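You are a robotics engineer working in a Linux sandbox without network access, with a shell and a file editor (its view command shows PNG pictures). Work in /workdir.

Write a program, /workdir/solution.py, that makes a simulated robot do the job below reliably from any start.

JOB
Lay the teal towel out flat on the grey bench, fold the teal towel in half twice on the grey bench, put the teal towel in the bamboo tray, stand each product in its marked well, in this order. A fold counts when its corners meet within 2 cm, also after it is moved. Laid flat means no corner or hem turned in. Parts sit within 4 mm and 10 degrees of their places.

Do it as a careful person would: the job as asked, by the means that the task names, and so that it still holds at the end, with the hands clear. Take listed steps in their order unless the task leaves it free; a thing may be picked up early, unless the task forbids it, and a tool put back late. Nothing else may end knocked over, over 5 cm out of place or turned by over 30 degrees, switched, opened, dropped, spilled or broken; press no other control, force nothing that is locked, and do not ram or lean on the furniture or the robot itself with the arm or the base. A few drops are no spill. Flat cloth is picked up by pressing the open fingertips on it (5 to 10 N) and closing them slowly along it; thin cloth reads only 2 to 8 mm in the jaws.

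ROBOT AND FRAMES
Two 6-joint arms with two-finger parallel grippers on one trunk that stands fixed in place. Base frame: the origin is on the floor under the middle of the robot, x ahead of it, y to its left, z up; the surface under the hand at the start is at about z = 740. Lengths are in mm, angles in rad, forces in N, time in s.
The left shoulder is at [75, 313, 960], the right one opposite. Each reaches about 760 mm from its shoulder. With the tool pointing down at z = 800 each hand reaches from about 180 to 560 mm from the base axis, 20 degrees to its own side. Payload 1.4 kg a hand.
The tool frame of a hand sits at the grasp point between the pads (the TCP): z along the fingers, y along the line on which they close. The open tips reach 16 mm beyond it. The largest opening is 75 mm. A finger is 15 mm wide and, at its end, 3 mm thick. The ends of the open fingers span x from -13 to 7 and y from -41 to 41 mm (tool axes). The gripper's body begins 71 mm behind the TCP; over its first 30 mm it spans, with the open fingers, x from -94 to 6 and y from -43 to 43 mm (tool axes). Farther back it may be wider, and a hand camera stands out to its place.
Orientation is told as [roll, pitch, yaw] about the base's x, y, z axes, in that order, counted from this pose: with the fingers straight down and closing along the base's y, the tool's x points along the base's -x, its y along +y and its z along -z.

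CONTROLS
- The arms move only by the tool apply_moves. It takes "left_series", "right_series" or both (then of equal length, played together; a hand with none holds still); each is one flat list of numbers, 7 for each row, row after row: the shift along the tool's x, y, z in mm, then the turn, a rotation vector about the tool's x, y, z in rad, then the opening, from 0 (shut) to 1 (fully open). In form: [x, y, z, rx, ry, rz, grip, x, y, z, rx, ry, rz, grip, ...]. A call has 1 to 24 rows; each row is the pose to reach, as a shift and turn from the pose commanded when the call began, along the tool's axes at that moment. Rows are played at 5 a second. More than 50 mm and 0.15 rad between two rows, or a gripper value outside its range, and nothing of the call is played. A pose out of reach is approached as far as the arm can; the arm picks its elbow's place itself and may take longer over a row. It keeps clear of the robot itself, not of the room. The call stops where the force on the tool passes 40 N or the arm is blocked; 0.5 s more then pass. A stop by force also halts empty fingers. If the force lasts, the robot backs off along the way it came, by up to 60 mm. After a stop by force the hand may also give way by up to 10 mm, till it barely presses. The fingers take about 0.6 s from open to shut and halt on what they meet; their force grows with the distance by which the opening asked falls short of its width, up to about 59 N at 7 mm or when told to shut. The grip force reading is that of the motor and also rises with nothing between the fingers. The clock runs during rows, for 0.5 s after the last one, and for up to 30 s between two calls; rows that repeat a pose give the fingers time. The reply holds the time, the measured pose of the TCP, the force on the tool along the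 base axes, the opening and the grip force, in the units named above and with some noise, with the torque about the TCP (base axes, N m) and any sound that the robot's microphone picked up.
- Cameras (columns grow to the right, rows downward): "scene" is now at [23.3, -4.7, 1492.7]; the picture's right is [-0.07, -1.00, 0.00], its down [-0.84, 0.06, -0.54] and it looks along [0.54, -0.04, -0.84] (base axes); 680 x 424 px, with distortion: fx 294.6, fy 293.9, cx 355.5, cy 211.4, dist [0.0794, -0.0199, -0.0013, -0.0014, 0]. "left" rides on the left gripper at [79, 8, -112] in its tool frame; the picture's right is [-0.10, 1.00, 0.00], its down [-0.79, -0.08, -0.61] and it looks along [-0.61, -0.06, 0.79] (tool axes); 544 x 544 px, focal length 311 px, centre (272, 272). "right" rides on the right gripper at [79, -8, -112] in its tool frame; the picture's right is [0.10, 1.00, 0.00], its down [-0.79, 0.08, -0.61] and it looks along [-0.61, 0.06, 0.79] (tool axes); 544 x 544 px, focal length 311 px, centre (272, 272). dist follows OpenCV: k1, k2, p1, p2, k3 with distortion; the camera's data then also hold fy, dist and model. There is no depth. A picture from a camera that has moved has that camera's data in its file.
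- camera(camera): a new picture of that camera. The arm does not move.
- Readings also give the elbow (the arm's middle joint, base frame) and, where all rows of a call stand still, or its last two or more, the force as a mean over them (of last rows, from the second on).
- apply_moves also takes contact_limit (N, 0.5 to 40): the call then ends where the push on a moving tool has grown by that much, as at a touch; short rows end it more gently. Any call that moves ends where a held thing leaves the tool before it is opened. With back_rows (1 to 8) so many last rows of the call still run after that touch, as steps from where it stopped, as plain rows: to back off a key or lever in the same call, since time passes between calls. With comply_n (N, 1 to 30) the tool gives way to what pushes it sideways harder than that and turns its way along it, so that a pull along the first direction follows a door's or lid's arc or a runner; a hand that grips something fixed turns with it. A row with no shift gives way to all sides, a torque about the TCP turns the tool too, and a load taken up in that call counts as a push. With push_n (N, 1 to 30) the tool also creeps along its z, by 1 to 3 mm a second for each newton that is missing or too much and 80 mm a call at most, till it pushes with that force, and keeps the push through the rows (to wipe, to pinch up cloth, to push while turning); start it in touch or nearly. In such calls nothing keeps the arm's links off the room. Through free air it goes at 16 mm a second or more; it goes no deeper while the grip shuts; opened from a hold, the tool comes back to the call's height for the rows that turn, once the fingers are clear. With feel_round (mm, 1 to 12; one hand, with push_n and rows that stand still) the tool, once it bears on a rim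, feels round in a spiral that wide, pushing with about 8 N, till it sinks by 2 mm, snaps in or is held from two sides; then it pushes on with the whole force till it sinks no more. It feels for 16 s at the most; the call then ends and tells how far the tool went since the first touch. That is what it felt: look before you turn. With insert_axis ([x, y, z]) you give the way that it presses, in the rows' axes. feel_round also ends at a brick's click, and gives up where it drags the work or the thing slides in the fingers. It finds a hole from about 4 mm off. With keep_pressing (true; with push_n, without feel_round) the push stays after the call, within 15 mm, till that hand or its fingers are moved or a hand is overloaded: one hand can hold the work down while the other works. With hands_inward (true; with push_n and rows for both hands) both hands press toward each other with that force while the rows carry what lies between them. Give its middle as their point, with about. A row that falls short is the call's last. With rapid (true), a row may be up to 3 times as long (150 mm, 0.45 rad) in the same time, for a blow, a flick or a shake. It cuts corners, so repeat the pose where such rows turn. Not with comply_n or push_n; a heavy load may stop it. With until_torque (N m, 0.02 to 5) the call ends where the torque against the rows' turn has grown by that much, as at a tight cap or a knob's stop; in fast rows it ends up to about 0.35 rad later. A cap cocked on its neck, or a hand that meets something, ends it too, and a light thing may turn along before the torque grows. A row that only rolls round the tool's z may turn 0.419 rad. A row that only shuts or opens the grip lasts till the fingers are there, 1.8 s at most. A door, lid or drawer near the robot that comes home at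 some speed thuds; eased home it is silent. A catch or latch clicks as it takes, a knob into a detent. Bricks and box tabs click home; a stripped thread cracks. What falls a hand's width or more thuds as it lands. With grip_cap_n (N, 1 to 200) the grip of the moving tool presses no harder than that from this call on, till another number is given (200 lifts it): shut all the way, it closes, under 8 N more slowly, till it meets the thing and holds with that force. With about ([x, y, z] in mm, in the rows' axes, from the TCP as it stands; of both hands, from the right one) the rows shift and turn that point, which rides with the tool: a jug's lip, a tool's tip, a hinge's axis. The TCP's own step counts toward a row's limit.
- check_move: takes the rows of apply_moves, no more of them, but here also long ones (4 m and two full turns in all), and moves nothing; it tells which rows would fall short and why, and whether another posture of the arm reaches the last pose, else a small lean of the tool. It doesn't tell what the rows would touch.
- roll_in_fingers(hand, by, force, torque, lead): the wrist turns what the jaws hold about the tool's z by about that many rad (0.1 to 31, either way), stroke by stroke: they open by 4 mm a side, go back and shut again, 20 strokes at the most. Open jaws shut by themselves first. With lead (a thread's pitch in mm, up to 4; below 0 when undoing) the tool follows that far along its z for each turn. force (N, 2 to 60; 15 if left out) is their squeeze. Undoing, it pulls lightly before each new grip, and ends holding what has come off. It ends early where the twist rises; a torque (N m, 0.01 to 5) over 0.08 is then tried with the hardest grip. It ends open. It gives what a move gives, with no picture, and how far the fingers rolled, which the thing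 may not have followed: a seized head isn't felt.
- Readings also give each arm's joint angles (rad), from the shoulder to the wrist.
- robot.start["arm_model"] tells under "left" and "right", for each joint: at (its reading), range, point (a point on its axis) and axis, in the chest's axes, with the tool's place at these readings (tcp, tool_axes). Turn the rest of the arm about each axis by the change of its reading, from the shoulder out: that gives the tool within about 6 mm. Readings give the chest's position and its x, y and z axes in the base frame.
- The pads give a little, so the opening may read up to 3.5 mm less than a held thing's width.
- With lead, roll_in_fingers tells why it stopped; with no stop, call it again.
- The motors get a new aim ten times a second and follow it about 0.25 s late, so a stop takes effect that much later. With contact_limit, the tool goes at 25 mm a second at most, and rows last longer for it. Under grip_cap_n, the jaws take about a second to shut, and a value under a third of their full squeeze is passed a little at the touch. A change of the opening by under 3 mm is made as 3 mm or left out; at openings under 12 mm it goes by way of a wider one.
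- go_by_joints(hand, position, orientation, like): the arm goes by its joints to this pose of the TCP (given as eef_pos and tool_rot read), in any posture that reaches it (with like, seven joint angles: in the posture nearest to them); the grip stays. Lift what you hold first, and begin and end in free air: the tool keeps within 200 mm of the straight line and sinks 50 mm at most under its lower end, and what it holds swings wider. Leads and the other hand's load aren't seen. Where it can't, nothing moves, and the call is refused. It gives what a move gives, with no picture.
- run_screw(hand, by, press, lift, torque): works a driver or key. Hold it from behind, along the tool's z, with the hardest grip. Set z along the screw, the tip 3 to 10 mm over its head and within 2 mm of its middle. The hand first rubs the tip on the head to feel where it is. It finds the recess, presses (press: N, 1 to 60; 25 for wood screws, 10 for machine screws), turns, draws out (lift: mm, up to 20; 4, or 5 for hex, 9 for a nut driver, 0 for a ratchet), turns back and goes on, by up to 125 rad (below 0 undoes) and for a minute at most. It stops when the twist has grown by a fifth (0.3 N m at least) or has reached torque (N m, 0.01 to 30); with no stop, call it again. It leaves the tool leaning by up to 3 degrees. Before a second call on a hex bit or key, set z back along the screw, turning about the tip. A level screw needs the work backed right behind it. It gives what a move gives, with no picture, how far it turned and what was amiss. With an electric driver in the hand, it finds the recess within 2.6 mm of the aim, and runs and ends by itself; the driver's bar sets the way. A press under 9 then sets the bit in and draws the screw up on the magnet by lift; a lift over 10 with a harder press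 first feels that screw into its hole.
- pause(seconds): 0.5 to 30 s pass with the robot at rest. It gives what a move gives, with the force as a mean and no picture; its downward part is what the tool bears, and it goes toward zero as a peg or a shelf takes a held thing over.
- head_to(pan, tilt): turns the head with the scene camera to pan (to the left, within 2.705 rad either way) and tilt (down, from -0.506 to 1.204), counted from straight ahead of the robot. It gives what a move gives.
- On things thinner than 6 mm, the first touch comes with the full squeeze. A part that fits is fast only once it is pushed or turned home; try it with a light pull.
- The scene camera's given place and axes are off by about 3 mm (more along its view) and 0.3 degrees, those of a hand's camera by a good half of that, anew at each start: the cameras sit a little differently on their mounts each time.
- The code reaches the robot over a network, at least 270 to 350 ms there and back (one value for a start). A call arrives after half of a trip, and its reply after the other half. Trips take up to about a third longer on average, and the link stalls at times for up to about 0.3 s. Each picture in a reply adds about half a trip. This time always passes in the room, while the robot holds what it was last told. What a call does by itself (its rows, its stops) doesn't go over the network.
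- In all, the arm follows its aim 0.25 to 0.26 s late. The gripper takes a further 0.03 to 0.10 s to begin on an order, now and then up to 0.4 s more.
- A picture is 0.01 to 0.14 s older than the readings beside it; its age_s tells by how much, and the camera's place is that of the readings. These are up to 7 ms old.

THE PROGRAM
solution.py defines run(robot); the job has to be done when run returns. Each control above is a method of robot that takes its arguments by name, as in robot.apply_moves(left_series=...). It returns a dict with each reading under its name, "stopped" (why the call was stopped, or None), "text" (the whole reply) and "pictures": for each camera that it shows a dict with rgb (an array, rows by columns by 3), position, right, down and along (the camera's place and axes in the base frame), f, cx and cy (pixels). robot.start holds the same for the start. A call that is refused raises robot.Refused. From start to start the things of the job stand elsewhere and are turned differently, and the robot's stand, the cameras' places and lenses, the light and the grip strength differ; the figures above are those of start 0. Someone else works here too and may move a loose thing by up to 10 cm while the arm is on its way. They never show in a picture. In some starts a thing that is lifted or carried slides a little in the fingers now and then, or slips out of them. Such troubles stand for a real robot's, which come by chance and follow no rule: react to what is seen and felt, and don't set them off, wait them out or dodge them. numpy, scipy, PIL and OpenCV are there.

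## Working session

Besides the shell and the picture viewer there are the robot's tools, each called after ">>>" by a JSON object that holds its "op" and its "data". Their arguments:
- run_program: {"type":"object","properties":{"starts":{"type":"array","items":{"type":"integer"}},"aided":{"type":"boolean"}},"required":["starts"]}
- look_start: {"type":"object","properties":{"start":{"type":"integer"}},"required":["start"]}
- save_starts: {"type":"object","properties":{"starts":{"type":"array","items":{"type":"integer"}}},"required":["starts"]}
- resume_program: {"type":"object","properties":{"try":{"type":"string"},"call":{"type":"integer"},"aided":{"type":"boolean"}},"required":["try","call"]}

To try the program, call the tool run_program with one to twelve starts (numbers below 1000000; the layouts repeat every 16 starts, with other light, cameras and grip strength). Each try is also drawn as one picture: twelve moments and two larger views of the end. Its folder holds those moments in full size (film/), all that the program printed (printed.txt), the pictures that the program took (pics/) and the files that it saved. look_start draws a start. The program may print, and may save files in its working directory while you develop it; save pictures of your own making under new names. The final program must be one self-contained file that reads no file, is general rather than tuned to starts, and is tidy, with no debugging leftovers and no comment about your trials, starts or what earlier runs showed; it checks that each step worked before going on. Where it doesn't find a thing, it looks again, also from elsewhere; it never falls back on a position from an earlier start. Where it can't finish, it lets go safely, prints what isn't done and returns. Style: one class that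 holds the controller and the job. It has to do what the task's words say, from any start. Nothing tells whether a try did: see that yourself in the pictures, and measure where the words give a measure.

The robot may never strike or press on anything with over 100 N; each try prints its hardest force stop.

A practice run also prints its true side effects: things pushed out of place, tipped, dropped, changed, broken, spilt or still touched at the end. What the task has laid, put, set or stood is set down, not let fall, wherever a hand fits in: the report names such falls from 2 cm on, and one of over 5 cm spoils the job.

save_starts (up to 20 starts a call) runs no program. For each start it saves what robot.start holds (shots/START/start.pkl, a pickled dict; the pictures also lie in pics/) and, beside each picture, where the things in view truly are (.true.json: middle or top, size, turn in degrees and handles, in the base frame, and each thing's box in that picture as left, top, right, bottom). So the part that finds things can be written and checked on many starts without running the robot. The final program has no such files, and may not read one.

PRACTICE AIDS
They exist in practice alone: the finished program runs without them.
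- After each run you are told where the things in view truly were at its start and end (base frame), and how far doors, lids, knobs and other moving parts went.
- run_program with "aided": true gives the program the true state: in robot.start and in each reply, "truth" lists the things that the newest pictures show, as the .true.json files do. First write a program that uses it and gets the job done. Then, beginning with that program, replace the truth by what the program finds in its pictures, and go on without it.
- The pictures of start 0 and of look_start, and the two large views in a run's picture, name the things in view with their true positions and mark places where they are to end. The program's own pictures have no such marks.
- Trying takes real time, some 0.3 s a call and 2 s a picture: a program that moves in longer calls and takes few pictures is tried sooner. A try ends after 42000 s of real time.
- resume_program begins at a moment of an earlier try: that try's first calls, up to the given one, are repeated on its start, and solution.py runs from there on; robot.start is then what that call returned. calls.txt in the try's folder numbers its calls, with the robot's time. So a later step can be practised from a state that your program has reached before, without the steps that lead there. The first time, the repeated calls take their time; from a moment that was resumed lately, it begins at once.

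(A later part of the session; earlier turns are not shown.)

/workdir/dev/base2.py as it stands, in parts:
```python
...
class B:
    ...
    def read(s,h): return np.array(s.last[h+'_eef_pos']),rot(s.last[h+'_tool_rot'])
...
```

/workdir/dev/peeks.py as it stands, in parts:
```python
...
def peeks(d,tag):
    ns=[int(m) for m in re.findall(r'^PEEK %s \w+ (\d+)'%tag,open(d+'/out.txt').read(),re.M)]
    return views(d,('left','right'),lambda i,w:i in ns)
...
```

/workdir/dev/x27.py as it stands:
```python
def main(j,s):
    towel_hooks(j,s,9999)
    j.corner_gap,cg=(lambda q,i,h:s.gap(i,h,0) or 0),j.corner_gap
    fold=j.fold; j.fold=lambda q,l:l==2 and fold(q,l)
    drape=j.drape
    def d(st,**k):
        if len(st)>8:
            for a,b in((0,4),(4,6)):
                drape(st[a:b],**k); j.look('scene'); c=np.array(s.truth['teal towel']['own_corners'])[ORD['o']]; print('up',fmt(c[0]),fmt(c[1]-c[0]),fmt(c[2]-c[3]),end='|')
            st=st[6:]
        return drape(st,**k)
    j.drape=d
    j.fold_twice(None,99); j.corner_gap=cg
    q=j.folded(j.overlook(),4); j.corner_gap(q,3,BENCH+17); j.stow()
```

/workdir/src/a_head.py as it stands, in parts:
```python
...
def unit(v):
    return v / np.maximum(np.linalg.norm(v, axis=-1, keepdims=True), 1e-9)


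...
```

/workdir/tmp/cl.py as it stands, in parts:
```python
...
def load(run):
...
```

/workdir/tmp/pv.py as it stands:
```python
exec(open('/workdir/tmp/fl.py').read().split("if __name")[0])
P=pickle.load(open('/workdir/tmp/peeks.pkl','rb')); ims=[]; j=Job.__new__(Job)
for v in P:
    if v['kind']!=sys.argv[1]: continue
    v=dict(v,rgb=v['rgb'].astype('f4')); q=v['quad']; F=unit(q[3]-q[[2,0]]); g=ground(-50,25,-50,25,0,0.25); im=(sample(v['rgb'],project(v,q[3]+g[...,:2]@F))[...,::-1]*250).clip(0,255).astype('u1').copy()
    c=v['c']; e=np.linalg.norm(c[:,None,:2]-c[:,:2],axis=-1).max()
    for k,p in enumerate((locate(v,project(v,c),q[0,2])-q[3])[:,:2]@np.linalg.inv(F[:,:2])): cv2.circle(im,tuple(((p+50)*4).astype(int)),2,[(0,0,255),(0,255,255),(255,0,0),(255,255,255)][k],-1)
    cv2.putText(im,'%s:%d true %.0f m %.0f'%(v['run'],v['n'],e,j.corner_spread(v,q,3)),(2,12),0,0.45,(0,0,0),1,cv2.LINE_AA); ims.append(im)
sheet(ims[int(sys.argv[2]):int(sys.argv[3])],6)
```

```bash
cd /workdir && cat tmp/fl.py; cp tmp/peeks.pkl tmp/peeks_top.pkl; cat > tmp/a1.py <<'E'
exec(open('/workdir/tmp/fl.py').read().split("if __name")[0])
P=pickle.load(open('/workdir/tmp/peeks.pkl','rb'))
for v in P:
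    q=v['quad']; F=unit(q[3]-q[[2,0]]); e=v['eye']-q[3]; c=v['c']
    print(v['key'],v['kind'],(e@F.T).round(),round(e[2]),((c[1:]-c[0])@F.T).round().astype(int).tolist(),(c[:,2]-740).round().astype(int).tolist(),round(np.linalg.norm(c[:,None,:2]-c[:,:2],axis=-1).max()))
E
python3 tmp/a1.py; grep -l "peek\|corner_gap" runs/0[6-7]*/out.txt | cut -c6-8 | uniq
```

```text
"fl.py WHERE RUN[:lo:hi]... top views of scene pictures"
exec(open('/workdir/dev/off.py').read())
def scenes(run,pat,cams=('scene',)):
    lo,hi=0,9999
    if ':' in run: run,lo,hi=(run.split(':')+[9999])[:3]; lo,hi=int(lo),int(hi)
    d=glob.glob(f'/workdir/runs/{run.replace("_","_*")}')[0]
    st,log=pickle.load(open(d+'/log.pkl','rb')); f=Fake(st if 'left_eef_pos' in st else next(q[2] for q in log if 'left_eef_pos' in q[2])); j=Job(f)
    for n,k,r,state,where,i in log:
        if 'left_eef_pos' in r: j.reading=r
        if n=='camera' and k['camera'] in cams and any(p in '/'.join(where) for p in pat.split(',')) and lo<=i<=hi:
            j.errors,j.mounts,j.things,_=pickle.loads(state); f.nxt=r; v=j.look(k['camera']); v['n']=i; v['run']=d[-3:]; v['where']=where
            v['c']=next((np.array(t['own_corners']) for t in r.get('truth',[]) if t['name']=='teal towel'),None)
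            yield j,v
def topview(v,step=2.2,y0=-60):
    g=ground(150,640,y0-245,y0+245,744,step).transpose(1,0,2)[::-1,::-1]
    im=np.ascontiguousarray((sample(v['rgb'],project(v,g))[...,::-1]*230).clip(0,255).astype('u1'))
    if v['c'] is not None:
        for k,c in enumerate(locate(v,project(v,v['c']),744)): cv2.circle(im,(int((g[0,0,1]-c[1])/step),int((g[0,0,0]-c[0])/step)),2,[(0,0,255),(0,255,255)][k%2],-1)
    cv2.putText(im,f"{v['run']}:{v['n']} {v.get('txt','')}",(2,11),0,0.4,(0,0,0),1,cv2.LINE_AA)
    return im
if __name__=='__main__':
    ims=[]
    for run in sys.argv[2:]:
        for j,v in scenes(run,sys.argv[1]):
            a=j.towel_quad(v)[2]; v['txt']='%d'%(100*a)
            if v['n']>15 and a>float(os.environ.get('A',0)): ims.append(topview(v,float(os.environ.get('S',2.5))))
    sheet(ims,int(os.environ.get('W',9))); print(len(ims))
('085_start200', 157) f2 [ 8. -2.] 181 [[12, -3], [7, -5], [-135, -135]] [3, 9, 15, 39] 191
('085_start200', 166) f2 [ 1. -4.] 180 [[11, -4], [10, -2], [-147, -142]] [3, 9, 14, 31] 197
('085_start200', 275) f2 [ 8. -4.] 183 [[11, 1], [13, -3], [-29, -7]] [3, 7, 12, 20] 42
('085_start200', 284) f2 [ 5. -0.] 185 [[12, 0], [15, -2], [7, -3]] [3, 7, 12, 24] 16
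('085_start201', 164) f2 [9. 2.] 181 [[9, -6], [-3, -4], [-15, -15]] [4, 8, 15, 21] 25
('085_start201', 173) f2 [10.  3.] 180 [[10, -5], [-1, 2], [-6, -3]] [4, 7, 14, 21] 17
('085_start201', 196) tray [-8. -1.] 181 [[7, -5], [3, 5], [-11, 2]] [8, 12, 17, 25] 19
('085_start201', 200) tray [   3. -167.] 181 [[7, -5], [3, 5], [-11, 2]] [8, 12, 17, 25] 19
('085_start206', 133) f2 [9. 0.] 180 [[10, -3], [9, -5], [-8, -14]] [3, 9, 15, 23] 21
('085_start206', 142) f2 [10.  2.] 180 [[10, -5], [10, -5], [-1, -3]] [3, 8, 14, 24] 12
('085_start206', 165) tray [-8. -2.] 180 [[8, -3], [9, 0], [-6, 2]] [8, 13, 18, 28] 16
('085_start206', 169) tray [   2. -162.] 180 [[8, -3], [9, 0], [-6, 2]] [8, 13, 18, 28] 16
('085_start206', 287) f2 [10. -1.] 179 [[7, 3], [8, -3], [-17, 10]] [3, 7, 13, 25] 29
('085_start206', 296) f2 [10.  3.] 180 [[7, 2], [15, -3], [-8, 7]] [3, 8, 9, 23] 26
('085_start207', 118) f2 [6. 2.] 181 [[15, -4], [14, -9], [-2, -17]] [3, 7, 13, 22] 21
('085_start207', 127) f2 [7. 1.] 182 [[14, -5], [14, -8], [7, -11]] [3, 7, 13, 21] 17
('085_start207', 152) tray [ 5. -6.] 182 [[16, -3], [21, -4], [9, -8]] [8, 12, 17, 26] 22
('085_start207', 156) tray [  -2. -154.] 182 [[16, -3], [21, -4], [9, -8]] [8, 12, 17, 26] 22
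('085_start207', 272) f2 [ 8. -0.] 180 [[12, -6], [-8, 4], [-21, 5]] [3, 12, 15, 23] 35
('085_start207', 281) f2 [ 6. -2.] 176 [[13, -7], [-6, 5], [-15, 8]] [3, 11, 15, 24] 32
('085_start209', 97) f2 [ 6. -1.] 180 [[11, -6], [2, 5], [-6, 7]] [6, 11, 18, 21] 21
('085_start209', 106) f2 [8. 0.] 181 [[10, -6], [4, 3], [-8, 9]] [5, 11, 17, 20] 25
('085_start209', 223) f2 [11. -1.] 174 [[17, -4], [9, -2], [-2, -1]] [3, 8, 15, 20] 20
('085_start209', 233) f2 [ 9. -2.] 181 [[16, -5], [12, 1], [0, 1]] [3, 8, 14, 20] 17
('085_start209', 256) tray [-8. -2.] 185 [[8, -4], [8, 2], [-8, 3]] [8, 12, 18, 25] 18
('085_start209', 260) tray [  -7. -168.] 185 [[8, -4], [8, 2], [-8, 3]] [8, 12, 18, 25] 18
('086_start210', 119) f2 [11. -2.] 183 [[10, -4], [-3, 4], [-123, -43]] [5, 16, 16, 23] 137
('086_start210', 128) f2 [12. -0.] 181 [[11, -5], [3, 4], [-128, -44]] [5, 14, 17, 22] 140
('086_start211', 119) f2 [ 8. -3.] 182 [[10, -1], [18, 8], [6, -2]] [3, 9, 14, 20] 19
('086_start211', 128) f2 [10.  0.] 181 [[9, -2], [19, 9], [4, 6]] [3, 9, 15, 20] 19
('086_start211', 245) f2 [9. 1.] 181 [[10, -6], [7, 9], [0, 5]] [3, 7, 11, 21] 16
('086_start211', 268) tray [-7.  3.] 182 [[7, -5], [6, 12], [-16, 16]] [8, 11, 13, 22] 30
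('086_start212', 101) f2 [10.  5.] 182 [[7, -1], [11, 6], [-2, 8]] [4, 10, 17, 27] 13
('086_start212', 110) f2 [8. 6.] 183 [[6, -1], [12, 6], [-1, 13]] [4, 10, 17, 24] 17
('086_start212', 135) tray [ 5. -9.] 183 [[9, 1], [19, 7], [4, 11]] [8, 14, 21, 28] 20
('086_start213', 99) f2 [9. 0.] 183 [[8, 6], [-23, -20], [9, 15]] [3, 10, 19, 22] 46
('086_start213', 108) f2 [8. 4.] 182 [[9, 6], [0, -12], [11, 17]] [3, 10, 21, 16] 30
('086_start213', 268) f2 [8. 2.] 184 [[4, -11], [-5, 3], [-15, 2]] [3, 10, 10, 17] 24
('086_start213', 277) f2 [8. 1.] 182 [[5, -12], [-2, 6], [-12, 7]] [3, 10, 9, 15] 26
('086_start215', 188) f2 [9. 2.] 180 [[9, 2], [4, -4], [-18, 0]] [4, 10, 15, 26] 27
('086_start215', 197) f2 [ 8. -0.] 181 [[8, 1], [12, -1], [-11, 7]] [3, 9, 14, 28] 26
('086_start216', 162) f2 [10.  1.] 182 [[10, -1], [13, 5], [2, 3]] [3, 8, 14, 28] 13
('086_start216', 172) f2 [12.  3.] 186 [[11, -2], [15, 5], [3, 2]] [3, 8, 14, 30] 15
('086_start216', 195) tray [  6. -12.] 185 [[12, 0], [19, 4], [-5, -3]] [8, 13, 19, 34] 24
('086_start216', 335) f2 [9. 2.] 182 [[10, 0], [18, 3], [0, -5]] [3, 8, 14, 32] 19
('086_start216', 344) f2 [9. 1.] 183 [[10, 1], [18, 5], [3, 0]] [3, 8, 14, 24] 18
('086_start218', 118) f2 [9. 3.] 181 [[9, 3], [11, 7], [3, -6]] [3, 9, 15, 20] 15
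('086_start218', 127) f2 [9. 3.] 182 [[9, 2], [18, 11], [19, 8]] [3, 9, 15, 20] 20
('086_start218', 150) tray [-6. -4.] 183 [[10, 3], [28, 17], [25, 12]] [8, 11, 10, 20] 33
('086_start220', 98) f2 [6. 2.] 181 [[9, -3], [18, 2], [4, -2]] [4, 8, 13, 20] 18
('086_start220', 107) f2 [7. 2.] 182 [[8, -3], [23, 4], [14, 8]] [3, 7, 10, 15] 23
('086_start220', 139) tray [-9.  4.] 184 [[11, -1], [29, 11], [13, 13]] [8, 12, 10, 21] 30
('086_start221', 198) f2 [6. 5.] 185 [[4, -5], [12, 1], [-1, 0]] [3, 8, 16, 26] 13
('086_start221', 207) f2 [4. 6.] 186 [[5, -5], [13, 3], [0, 2]] [3, 8, 14, 24] 13
062
063
067
068
069
070
071
076
077
078
```

```bash
cd /workdir && cat dev/off.py | tail -20; python3 tmp/pv.py tray 0 18; ls -la tmp/*.png | tail -3
```

```text
exec(''.join(open(f).read() for f in sorted(glob.glob('/workdir/src/*.py'))))
class Fake:
    def __init__(s,st): s.start=st
    def camera(s,camera): return s.nxt
def views_of(run,job=None):
    st,log=pickle.load(open(f'/workdir/runs/{run}/log.pkl','rb')); f=Fake(st); j=job or Job(f if 'left_eef_pos' in st else Fake(next(q[2] for q in log if 'left_eef_pos' in q[2]))); j.robot=f; V=[]; T={}
    for i,(n,k,r,*_) in enumerate(log):
        if 'left_eef_pos' in r: j.reading=r
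        if n=='camera':
            f.nxt=r; v=j.look(k['camera']); v['n']=i+1; v['truth']={t['name']:t for t in r.get('truth',[])}; V.append(v); T.update(v['truth'])
    return j,V,T
def show(v,k=1):
    im=(v['rgb'][...,::-1]*190).clip(0,255).astype('u1')
    return cv2.resize(im,None,fx=k,fy=k,interpolation=cv2.INTER_CUBIC) if k!=1 else im.copy()
def sheet(ims,W=4,f='/workdir/tmp/a.png',S=None):
    if S: ims=[cv2.resize(i,(S,S*i.shape[0]//i.shape[1]),interpolation=cv2.INTER_AREA) for i in ims]
    h=max(i.shape[0] for i in ims); w=max(i.shape[1] for i in ims)
    ims=[cv2.copyMakeBorder(i,0,h-i.shape[0],0,w-i.shape[1],0) for i in ims]
    while len(ims)%W: ims.append(ims[0]*0)
    cv2.imwrite(f,np.vstack([np.hstack(ims[i:i+W]) for i in range(0,len(ims),W)]))
-rw-r--r-- 1 agent agent 1370795 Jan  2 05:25 tmp/b.png
-rw-r--r-- 1 agent agent 3584633 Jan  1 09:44 tmp/m0.png
-rw-r--r-- 1 agent agent 3525043 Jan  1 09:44 tmp/m1.png
```

View /workdir/tmp/a.png

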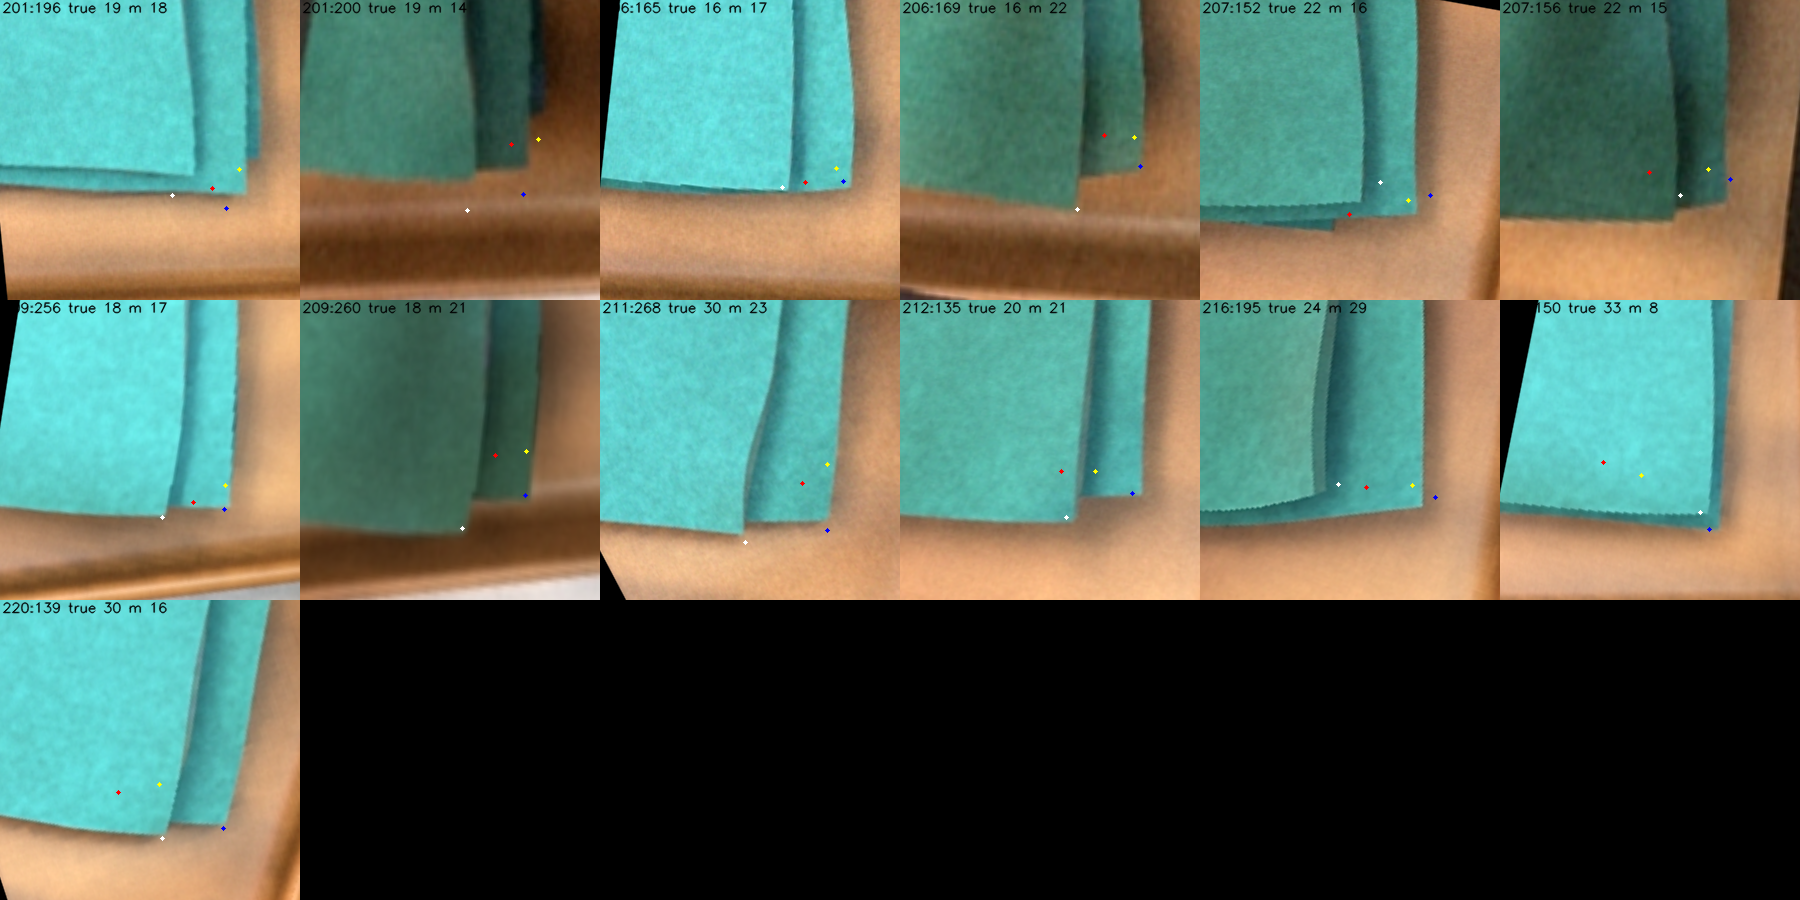

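```bash
cd /workdir && grep -l "tray\|stow" dev/x*.py dev/e*.py | xargs wc -l; for f in dev/x29.py dev/x30.py dev/x31.py; do echo == $f; cat $f; done; ls -d src_bak*
```

```text
   32 dev/x10.py
   29 dev/x12.py
   49 dev/x15.py
   54 dev/x16.py
   19 dev/x18.py
   33 dev/x19.py
   67 dev/x20.py
   85 dev/x21.py
    5 dev/x22.py
   51 dev/x23.py
   26 dev/x24.py
   14 dev/x27.py
   25 dev/x28.py
    7 dev/x31.py
    4 dev/x32.py
   14 dev/x4.py
   23 dev/x8.py
   16 dev/e7.py
  553 total
== dev/x29.py
def main(j,s):
    towel_hooks(j,s,j.reading['clock']+170)
    tt=j.take_top
    def take_top(*a):
        r=tt(*a); j.look('scene'); return r
    j.take_top=take_top
    j.unfold(j.folded(j.overlook(),4),4)
    j.lay_flat(); print('FLAT',j.reading['clock'])
== dev/x30.py
def main(j,s):
    global SHOW_TOWEL; SHOW_TOWEL=False
    def found(name,pose,scores):
        t=next(t for k,t in s.truth.items() if 'small '+name in k); e=np.linalg.norm(pose[:3]-t['centre'])
        s.p('FOUND',name,pose[:3]-t['centre'],round(np.degrees(np.arccos(pose[5]))),t['tilt'],scores.round(2).tolist())
        print(name[:2],'%.0f/%.1f'%(e,scores.sum()),end=' ')
    s.__dict__.update(found=found)
    j.calibrate(); s.mark('cal'); j.survey_products()
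== dev/x31.py
def main(j,s):
    towel_hooks(j,s,720)
    j.calibrate(); s.mark('cal')
    while True:
        print(j.do_towel(),int(j.reading['clock']),end=' '); s.mark('stowed%d'%s.n)
        if j.reading['clock']>600: break
        j.stow(-1)
src_bak_0155
src_bak_060
src_bak_061
src_bak_63
src_bak_64
src_bak_67
src_bak_69
src_bak_71
src_bak_76
src_bak_77
src_bak_83
src_bak_84
src_bak_85
```

```bash
cd /workdir && for f in dev/x20.py dev/x21.py dev/x23.py dev/x24.py dev/x27.py; do echo == $f; cut -c1-220 $f; done | head -230
```

```text
== dev/x20.py
ORD={}
def fmt(x): return str(np.round(x).astype(int).tolist()).replace(' ','')
def towel_hooks(j,s,limit):
    def corners(): return np.array(s.truth['teal towel']['own_corners'])
    def tw(layers,q,L,a): s.p('TW',layers,q.round().tolist(),L.round(),round(a,3),corners().tolist()); ORD['q']=q; s.mark('tw%d'%s.n)
    def gap(i,h,g):
        c=corners(); s.p('PEEK',{11:'f1',17:'f2',22:'tray'}[int(h-BENCH)],'right',s.n,g)
        if h==BENCH+11:
            if i==3:
                r=np.argsort(c[:,1]); R=sorted(r[:2],key=lambda i:c[i,2]); Lf=sorted(r[2:],key=lambda i:c[i,2]); ORD['o']=[R[0],R[1],Lf[1],Lf[0]]
                A,B,C,D=c[ORD['o']]; u=unit(at_height(A+B-C-D,0)); F=np.array([u,np.cross(u,UP)]).T
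                print('f1',fmt([(B-A)@F,(C-D)@F*[-1,1]]),end='')
            print(' m%.0f'%g,end='' if i==3 else '|')
        else:
            A,B,C,D=c[ORD['o']]; q=ORD['q']; yaw=bearing(q[1]+q[2]-q[0]-q[3]); F=np.array([-heading(yaw),heading(yaw+90)]).T
            x=fmt(np.array([B-A,C-A,D-A])@F); d=np.linalg.norm(c[:,None,:2]-c[:,:2],axis=-1).max()
            if h==BENCH+22 or not np.allclose(np.array([B-A,C-A,D-A]),ORD.get('last',0),atol=2.5): print('TRAY' if h==BENCH+22 else '',x,'%.0f m%.0f'%(d,g),end='|')
            ORD['last']=np.array([B-A,C-A,D-A])
    def again():
        print('AGAIN',int(j.reading['clock']),end=' '); s.mark('again')
        if j.reading['clock']>limit-250: raise RuntimeError('long')
    over=j.lay_flat
    s.__dict__.update(tw=tw,gap=gap,again=again)
    p=s.p
    def guard(*a):
        p(*a)
        if a[0]=='FLAT':
            print('%d'%(100*a[1]),end=' ')
            if j.reading['clock']>limit-120: raise RuntimeError('long')
    s.p=guard

def offs(s,q):
    c=np.array(s.truth['teal towel']['own_corners']); A,B,C,D=c[ORD['o']]; yaw=bearing(q[1]+q[2]-q[0]-q[3]); F=np.array([-heading(yaw),heading(yaw+90)]).T
    return np.array([B-A,C-A,D-A])@F,np.linalg.norm(c[:,None,:2]-c[:,:2],axis=-1).max()
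def hang(j,s,G,way,length,R0,tilt):
    "way: unit vector from the grip into the cloth"
    def st(share,z,t): return {'right':(at_height(G+share*length*way,BENCH+z),leaning(R0,bearing(-way),t*tilt))}
    k=length/192
    j.drape([st(0,25,0),st(.1,55*k,.3),st(.35,125*k,.6),st(.7,190*k,1),st(1,length+45,1),st(1.2,length+35,1)],step=18,rest=3); j.look('scene')
    j.drape([st(.85,182*k,1),st(.45,120*k,.7),st(.1,55*k,.3),st(-.05,25,0),st(-.1,7,0)],step=14)
    j.let_go(['right'],65)
def straddle(j,s,q,index,inset):
    corner=at_height(q[index],BENCH+8); inward=bearing(q.mean(0)-corner); R=facing(inward if abs(wrapped(inward))<90 else inward-180)
    j.travel(j.station({'right':(corner+inset*heading(inward)+70*UP,R)}),opening=OPEN)
    near=[c for c in j.towel_corners(j.look('right'),corner[2],True) if np.linalg.norm(c[0]-corner)<25 and abs(wrapped(c[1]-inward))<30]
    if near: corner=near[0][0]
    G=at_height(corner+inset*heading(inward),BENCH)
    j.pinch({'right':(G,R)},OPEN,8); g=j.gap('right'); j.look('right')
    hang(j,s,G,heading(inward),222-inset,R,35); return g
def crease(j,s,q,par):
    PINCHES[4]=par; along,across=unit(q[3]-q[0]),unit(q[1]-q[0])
    if not j.take_edge({'right':(q[0],along,across)},4): j.let_go(['right']); return 0
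    g=j.gap('right'); hang(j,s,j.tips('right'),at_height(along,0),118,leaning(facing(bearing(across)),bearing(along),20),20); return g
def main(j,s):
    towel_hooks(j,s,420)
    j.calibrate(); j.lane=j.find_lane(j.survey(['tray'])); j.fold_twice(j.lay_flat())
    q=j.folded(j.overlook(),4); o,d=offs(s,q); print('f2',fmt(o),int(d),end='|')
    if d>45: return
    j.stroke(q); s.mark('f2')
    trials=[('apex',lambda q:straddle(j,s,q,1,27)),('low',lambda q:crease(j,s,q,(18,76,66,14,8,0))),('free',lambda q:straddle(j,s,q,3,30))]
    if int(j.things['caddy'][0]*100)%2: trials[:2]=trials[1::-1]
    name=None
    for nxt in trials+[None]:
        q=j.towel_quad(j.overlook(),4)[0]; o2,d=offs(s,q)
        print(*((name,g,fmt(o2-o)) if name else ('st',fmt(o2))),int(d),end='|'); o=o2
        if d>60 or not nxt: break
        name=nxt[0]; s.mark(name); g=nxt[1](q)
== dev/x21.py
ORD={}
def fmt(x): return str(np.round(x).astype(int).tolist()).replace(' ','')
def towel_hooks(j,s,limit):
    def corners(): return np.array(s.truth['teal towel']['own_corners'])
    def tw(layers,q,L,a): s.p('TW',layers,q.round().tolist(),L.round(),round(a,3),corners().tolist()); ORD['q']=q; s.mark('tw%d'%s.n)
    def gap(i,h,g):
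        c=corners(); s.p('PEEK',{11:'f1',17:'f2',22:'tray'}[int(h-BENCH)],'right',s.n,g)
        if h==BENCH+11:
            if i==3:
                r=np.argsort(c[:,1]); R=sorted(r[:2],key=lambda i:c[i,2]); Lf=sorted(r[2:],key=lambda i:c[i,2]); ORD['o']=[R[0],R[1],Lf[1],Lf[0]]
                A,B,C,D=c[ORD['o']]; u=unit(at_height(A+B-C-D,0)); F=np.array([u,np.cross(u,UP)]).T
                print('f1',fmt([(B-A)@F,(C-D)@F*[-1,1]]),end='')
            print(' m%.0f'%g,end='' if i==3 else '|')
        else:
            A,B,C,D=c[ORD['o']]; q=ORD['q']; yaw=bearing(q[1]+q[2]-q[0]-q[3]); F=np.array([-heading(yaw),heading(yaw+90)]).T
            x=fmt(np.array([B-A,C-A,D-A])@F); d=np.linalg.norm(c[:,None,:2]-c[:,:2],axis=-1).max()
            if h==BENCH+22 or not np.allclose(np.array([B-A,C-A,D-A]),ORD.get('last',0),atol=2.5): print('TRAY' if h==BENCH+22 else '',x,'%.0f m%.0f'%(d,g),end='|')
            ORD['last']=np.array([B-A,C-A,D-A])
    def again():
        print('AGAIN',int(j.reading['clock']),end=' '); s.mark('again')
        if j.reading['clock']>limit-250: raise RuntimeError('long')
    over=j.lay_flat
    s.__dict__.update(tw=tw,gap=gap,again=again)
    p=s.p
    def guard(*a):
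        p(*a)
        if a[0]=='FLAT':
            print('%d'%(100*a[1]),end=' ')
            if j.reading['clock']>limit-120: raise RuntimeError('long')
    s.p=guard

def offs(s,q):
    c=np.array(s.truth['teal towel']['own_corners']); A,B,C,D=c[ORD['o']]; yaw=bearing(q[1]+q[2]-q[0]-q[3]); F=np.array([-heading(yaw),heading(yaw+90)]).T
    return np.array([B-A,C-A,D-A])@F,np.linalg.norm(c[:,None,:2]-c[:,:2],axis=-1).max()

VARS={'rs':('r',(4,76,44,19,20,0)),'fd':('f',(18,76,66,14,22,0)),'fs':('f',(6,76,48,18,20,0)),'top':('r',(50,76,75,0,0,0)),'rh':('r',(20,76,70,7,14,0))}
def trial(j,s,q,name):
    edge,PINCHES[4]=VARS[name]
    c,along,across=(q[0],unit(q[3]-q[0]),unit(q[1]-q[0])) if edge=='r' else (q[1],unit(q[0]-q[1]),unit(q[2]-q[1]))
    if not j.take_edge({'right':(c,along,across)},4): j.let_go(['right']); return 0
    g=j.gap('right'); j.look('right'); G=j.tips('right'); R=leaning(facing(bearing(across)),bearing(along),20)
    j.drape([{'right':(at_height(G+a*along,BENCH+z),R)} for a,z in ((10,60),(45,110),(45,110),(5,70),(-22,24))],step=12)
    j.let_go(['right'],55); return g
def folds(j,s):
    v=j.overlook(); j.spread(sorted(j.towel_corners(v),key=lambda c:abs(wrapped(c[1]-10))/12-c[2])[0],False)
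    if j.towel_quad(j.overlook())[2]<.7: return
    j.fold_twice(j.lay_flat())
    q=j.folded(j.overlook(),4)
    if q is None: return
    o,d=offs(s,q); print('f2',fmt(o),int(d),end='|')
    if d>45: return
    j.stroke(q); s.mark('f2'); names=list(VARS); k=int(j.things['caddy'][0]*100)%5; names=names[k:]+names[:k]; name=None
    for nxt in names+[None]:
        q=j.towel_quad(j.overlook(),4)[0]; o2,d=offs(s,q)
        print(*((name,g,fmt(o2-o)) if name else ('st',fmt(o2),int(d))),end='|'); o=o2
        if d>55 or not nxt: break
        goal=np.array([370,j.lane-30,BENCH+17]); a=-bearing(q[1]+q[2]-q[0]-q[3])
        if np.linalg.norm((q.mean(0)-goal)[:2])>60 or abs(a)>20:
            j.slide(at_height(q.mean(0),BENCH+17),goal,a); q=j.towel_quad(j.overlook(),4)[0]
        name=nxt; g=trial(j,s,q,name)
def hangs(j,s):
    rng=np.random.default_rng(int(j.things['caddy'][0]*100)); kinds=[(24,0,0),(28,14,45),(28,-14,-45),(24,0,180)]; done=0
    for hold in range(7):
        if done>=3: break
        cs=j.towel_corners(j.overlook()); T=np.array(s.truth['teal towel']['own_corners'])
        cs.sort(key=lambda c:max(15,np.linalg.norm(T[:,:2]-c[0][:2],axis=1).min())-c[2]/10+rng.uniform(0,6)); c=cs[0]
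        for k in rng.permutation(4):
            a,b,t=kinds[k]
            if j.pinch_pose('right',c[0]+a*heading(c[1]),c[1]-t) is not None: break
        if j.take_corner('right',(c[0],c[1],0),[(a,b,t,44),(a+7,b,t,52)]) is None: continue
        done+=1; print('h%d'%t,j.gap('right'),end=' ')
        for n in range(7):
            yaw=rng.uniform(-55,135); tilt=rng.choice([-20,0,25]); kind=rng.integers(3)
            def st(x,y,z,lean): p=np.array([x,j.lane+y,z]); return {'right':(p,leaning(facing(yaw,tilt*(lean<40)),bearing(p-arm_base('right')),lean))}
            mid=[[(440,5,940,25),(365,-80,835,10)],[(400,55,940,20),(305,-30,835,5)],[(480,-25,940,25),(420,-130,835,10)]][kind]
            p=j.tips('right'); up=[{'right':(at_height(p,900),j.aim('right')[1])},st(450,20,1040,40),st(500,80,1130,50),st(495,75,1050,42)]
            if not j.drape(up,step=40) or not j.drape([st(*m) for m in mid]+[st(300,-150,775,0)],step=30): break
            j.look('scene'); s.p('HANG',s.n,t,round(yaw),tilt,kind,j.gap('right'),n)
        j.carry([{'right':(np.array([300,j.lane-120,752]),j.aim('right')[1])}]); j.let_go(['right'])
def main(j,s):
    towel_hooks(j,s,420)
    j.calibrate(); j.lane=j.find_lane(j.survey(['tray']))
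    try: folds(j,s)
    except Exception as e: print('EXC',repr(e)[:60]); s.p(traceback.format_exc())
    s.mark('hangs'); hangs(j,s)
== dev/x23.py
def offs(s,q):
    c=np.array(s.truth['teal towel']['own_corners']); A,B,C,D=c[ORD['o']]
    F=np.array([unit(q[0]-q[1]),unit(q[3]-q[0])]).T
    return np.array([B-A,C-A,D-A])@F,np.linalg.norm(c[:,None,:2]-c[:,:2],axis=-1).max()
def stack(j,loose):
    q=j.towel_quad(j.overlook(),4)[0]
    return np.roll(q,2-(q@heading(loose)).argmax(),0)
def off2(s,q):
    # q: loose corner index 2, crease 0-1
    c=np.array(s.truth['teal towel']['own_corners']); A,B,C,D=c[ORD['o']]
    F=np.array([unit(q[3]+q[2]-q[1]-q[0]),unit(q[1]+q[2]-q[0]-q[3])]).T
    return np.array([B-A,C-A,D-A])@F,np.linalg.norm(c[:,None,:2]-c[:,:2],axis=-1).max()
def relay(j,s,q,goal,floor,lean,shift=0):
    along,across=unit(q[3]-q[0]),unit(q[1]-q[0])
    h=j.take_edge({'right':(q[0],along,across)},4)
    g=0
    if h:
        g=j.gap('right'); yaw=goal[2]; G=at_height(j.tips('right'),0); a=heading(yaw+90)
        m=at_height(goal,0)+(h['right'][0]-TOWEL/4)*heading(yaw)+shift*a
        R0=facing(bearing(across))
        way=[(G+b*along+z*UP,leaning(R0,bearing(along),l)) for b,z,l in ((5,800,25),(35,860,12),(75,918,0))]
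        way+=[(m+b*a+(floor+z)*UP,leaning(facing(yaw),yaw+90,l)) for b,z,l in ((135,170,0),(125,155,0),(70,135,lean/2),(0,85,lean),(-66,25,lean))]
        j.drape([{'right':w} for w in way[:4]],step=18); j.look('scene')
        j.drape([{'right':w} for w in way[4:]],step=12); j.look('scene')
    j.let_go(['right'],55); return g
def main(j,s):
    towel_hooks(j,s,300)
    j.calibrate(); j.lane=j.find_lane(j.survey(['tray'])); s.mark('cal')
    v=j.overlook(); j.spread(sorted(j.pinchable(v),key=lambda c:abs(wrapped(c[1]-10))/12-c[2])[0])
    if j.towel_quad(j.overlook())[2]<.7: return
    j.fold_twice(j.lay_flat(),40)
    q=j.folded(j.overlook(),4)
    if q is None: return
    o,d=offs(s,q); print('f2',fmt(o),int(d),end='|'); s.mark('f2')
    if d>50: return
    x,y,yaw=j.things['tray']; yaw=squared(yaw); loose=135
    k=int(j.things['caddy'][0]*100)%3; L=[15,-5,-25]; L=L[k:]+L[:k]; name=None
    goal=np.array([np.clip(x-(j.lane-y)*np.tan(np.radians(yaw)),340,400),j.lane-10,BENCH+17])
    for lean in L[:2]+['tray','in',None]:
        q=stack(j,loose)
        if name is not None:
            o2,d=off2(s,q); print(name,g,fmt(o2-o),int(d),*([fmt(relative(j.things['tray']*[1,1,0]+[0,0,yaw],q.mean(0))[:2])] if isinstance(name,str) else [fmt((q.mean(0)-goal)[:2])]),end='|'); o=o2; s.mark('r%d'%s.n)
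            if isinstance(name,str): print('m%.0f'%j.corner_spread((j.travel({'right':j.viewpoint('right',at_height(q[2],BENCH+22),180,-bearing(q[2]-arm_base('right')),-10)},opening=OPEN),j.look('right'))[1],q*(1,1,0)+(B
            if d>60 or lean is None: break
        if lean!='in':
            loose=45+0.5*yaw; angle=wrapped(loose-45-bearing(q[1]+q[2]-q[0]-q[3]))
            if abs(angle)>25 or np.linalg.norm((q.mean(0)-goal)[:2])>50:
                j.slide(at_height(q.mean(0),BENCH+17),goal,angle); q=stack(j,loose); o,d=off2(s,q)
        name=lean
        if isinstance(lean,str): g=relay(j,s,q,(x,y,yaw),745,L[2] if lean=='tray' else -10,12); name+=str(L[2] if lean=='tray' else -10); loose=45+yaw
        else: g=relay(j,s,q,(*goal[:2],0.5*yaw),740,lean)
== dev/x24.py
def order(s):
    c=np.array(s.truth['teal towel']['own_corners']); a=c[:,2].argmin(); d=max(((a+1)%4,(a-1)%4),key=lambda i:c[i,2]); b=(2*a-d)%4; ORD['o']=[a,b,(a+2)%4,d]
LEAN=-12
def main(j,s):
    towel_hooks(j,s,9999)
    q=j.folded(j.survey(['tray']),4); q=np.roll(q,2-(q@heading(45)).argmax(),0); order(s)
    along,across=unit(q[3]-q[0]),unit(q[1]-q[0]); F=np.array([along,across,UP]).T
    def show(tag,cam='scene'):
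        j.look(cam); c=np.array(s.truth['teal towel']['own_corners'])[ORD['o']]
        ORD.setdefault('A',c[0]); print(tag,fmt(((c[0]-ORD['A'])@F)[:1]),fmt(((c[1:]-c[0])@F)[:,:2]),end='|')
    rise=j.rise
    def r(hands,by=50):
        if by!=28: return rise(hands,by)
        G=j.tips('right')
        j.carry([{'right':(G+a*along+z*UP,leaning(facing(bearing(across)),bearing(along),l))} for a,z,l in ((3,8,25),(8,22,LEAN))],step=12)
        show('rise%.1f'%j.gap('right'),'right')
    j.rise=r
    holding=j.take_edge({'right':(q[0],along,across)},4)
    tray=j.things['tray']; yaw=squared(tray[2]); middle=at_height(tray,0)+(holding['right'][0]-TOWEL/4)*heading(yaw)
    way=[(at_height(j.tips('right'),790),leaning(facing(bearing(across)),bearing(along),LEAN))]
    way+=[(middle+back*heading(yaw+90)+z*UP,leaning(facing(yaw),yaw+90,lean)) for back,z,lean in ((110,820,LEAN),(-35,805,LEAN),(-55,775,LEAN),(-56,767,25))]
    for i,spot in enumerate(way):
        j.drape([{'right':spot}],step=12)
```

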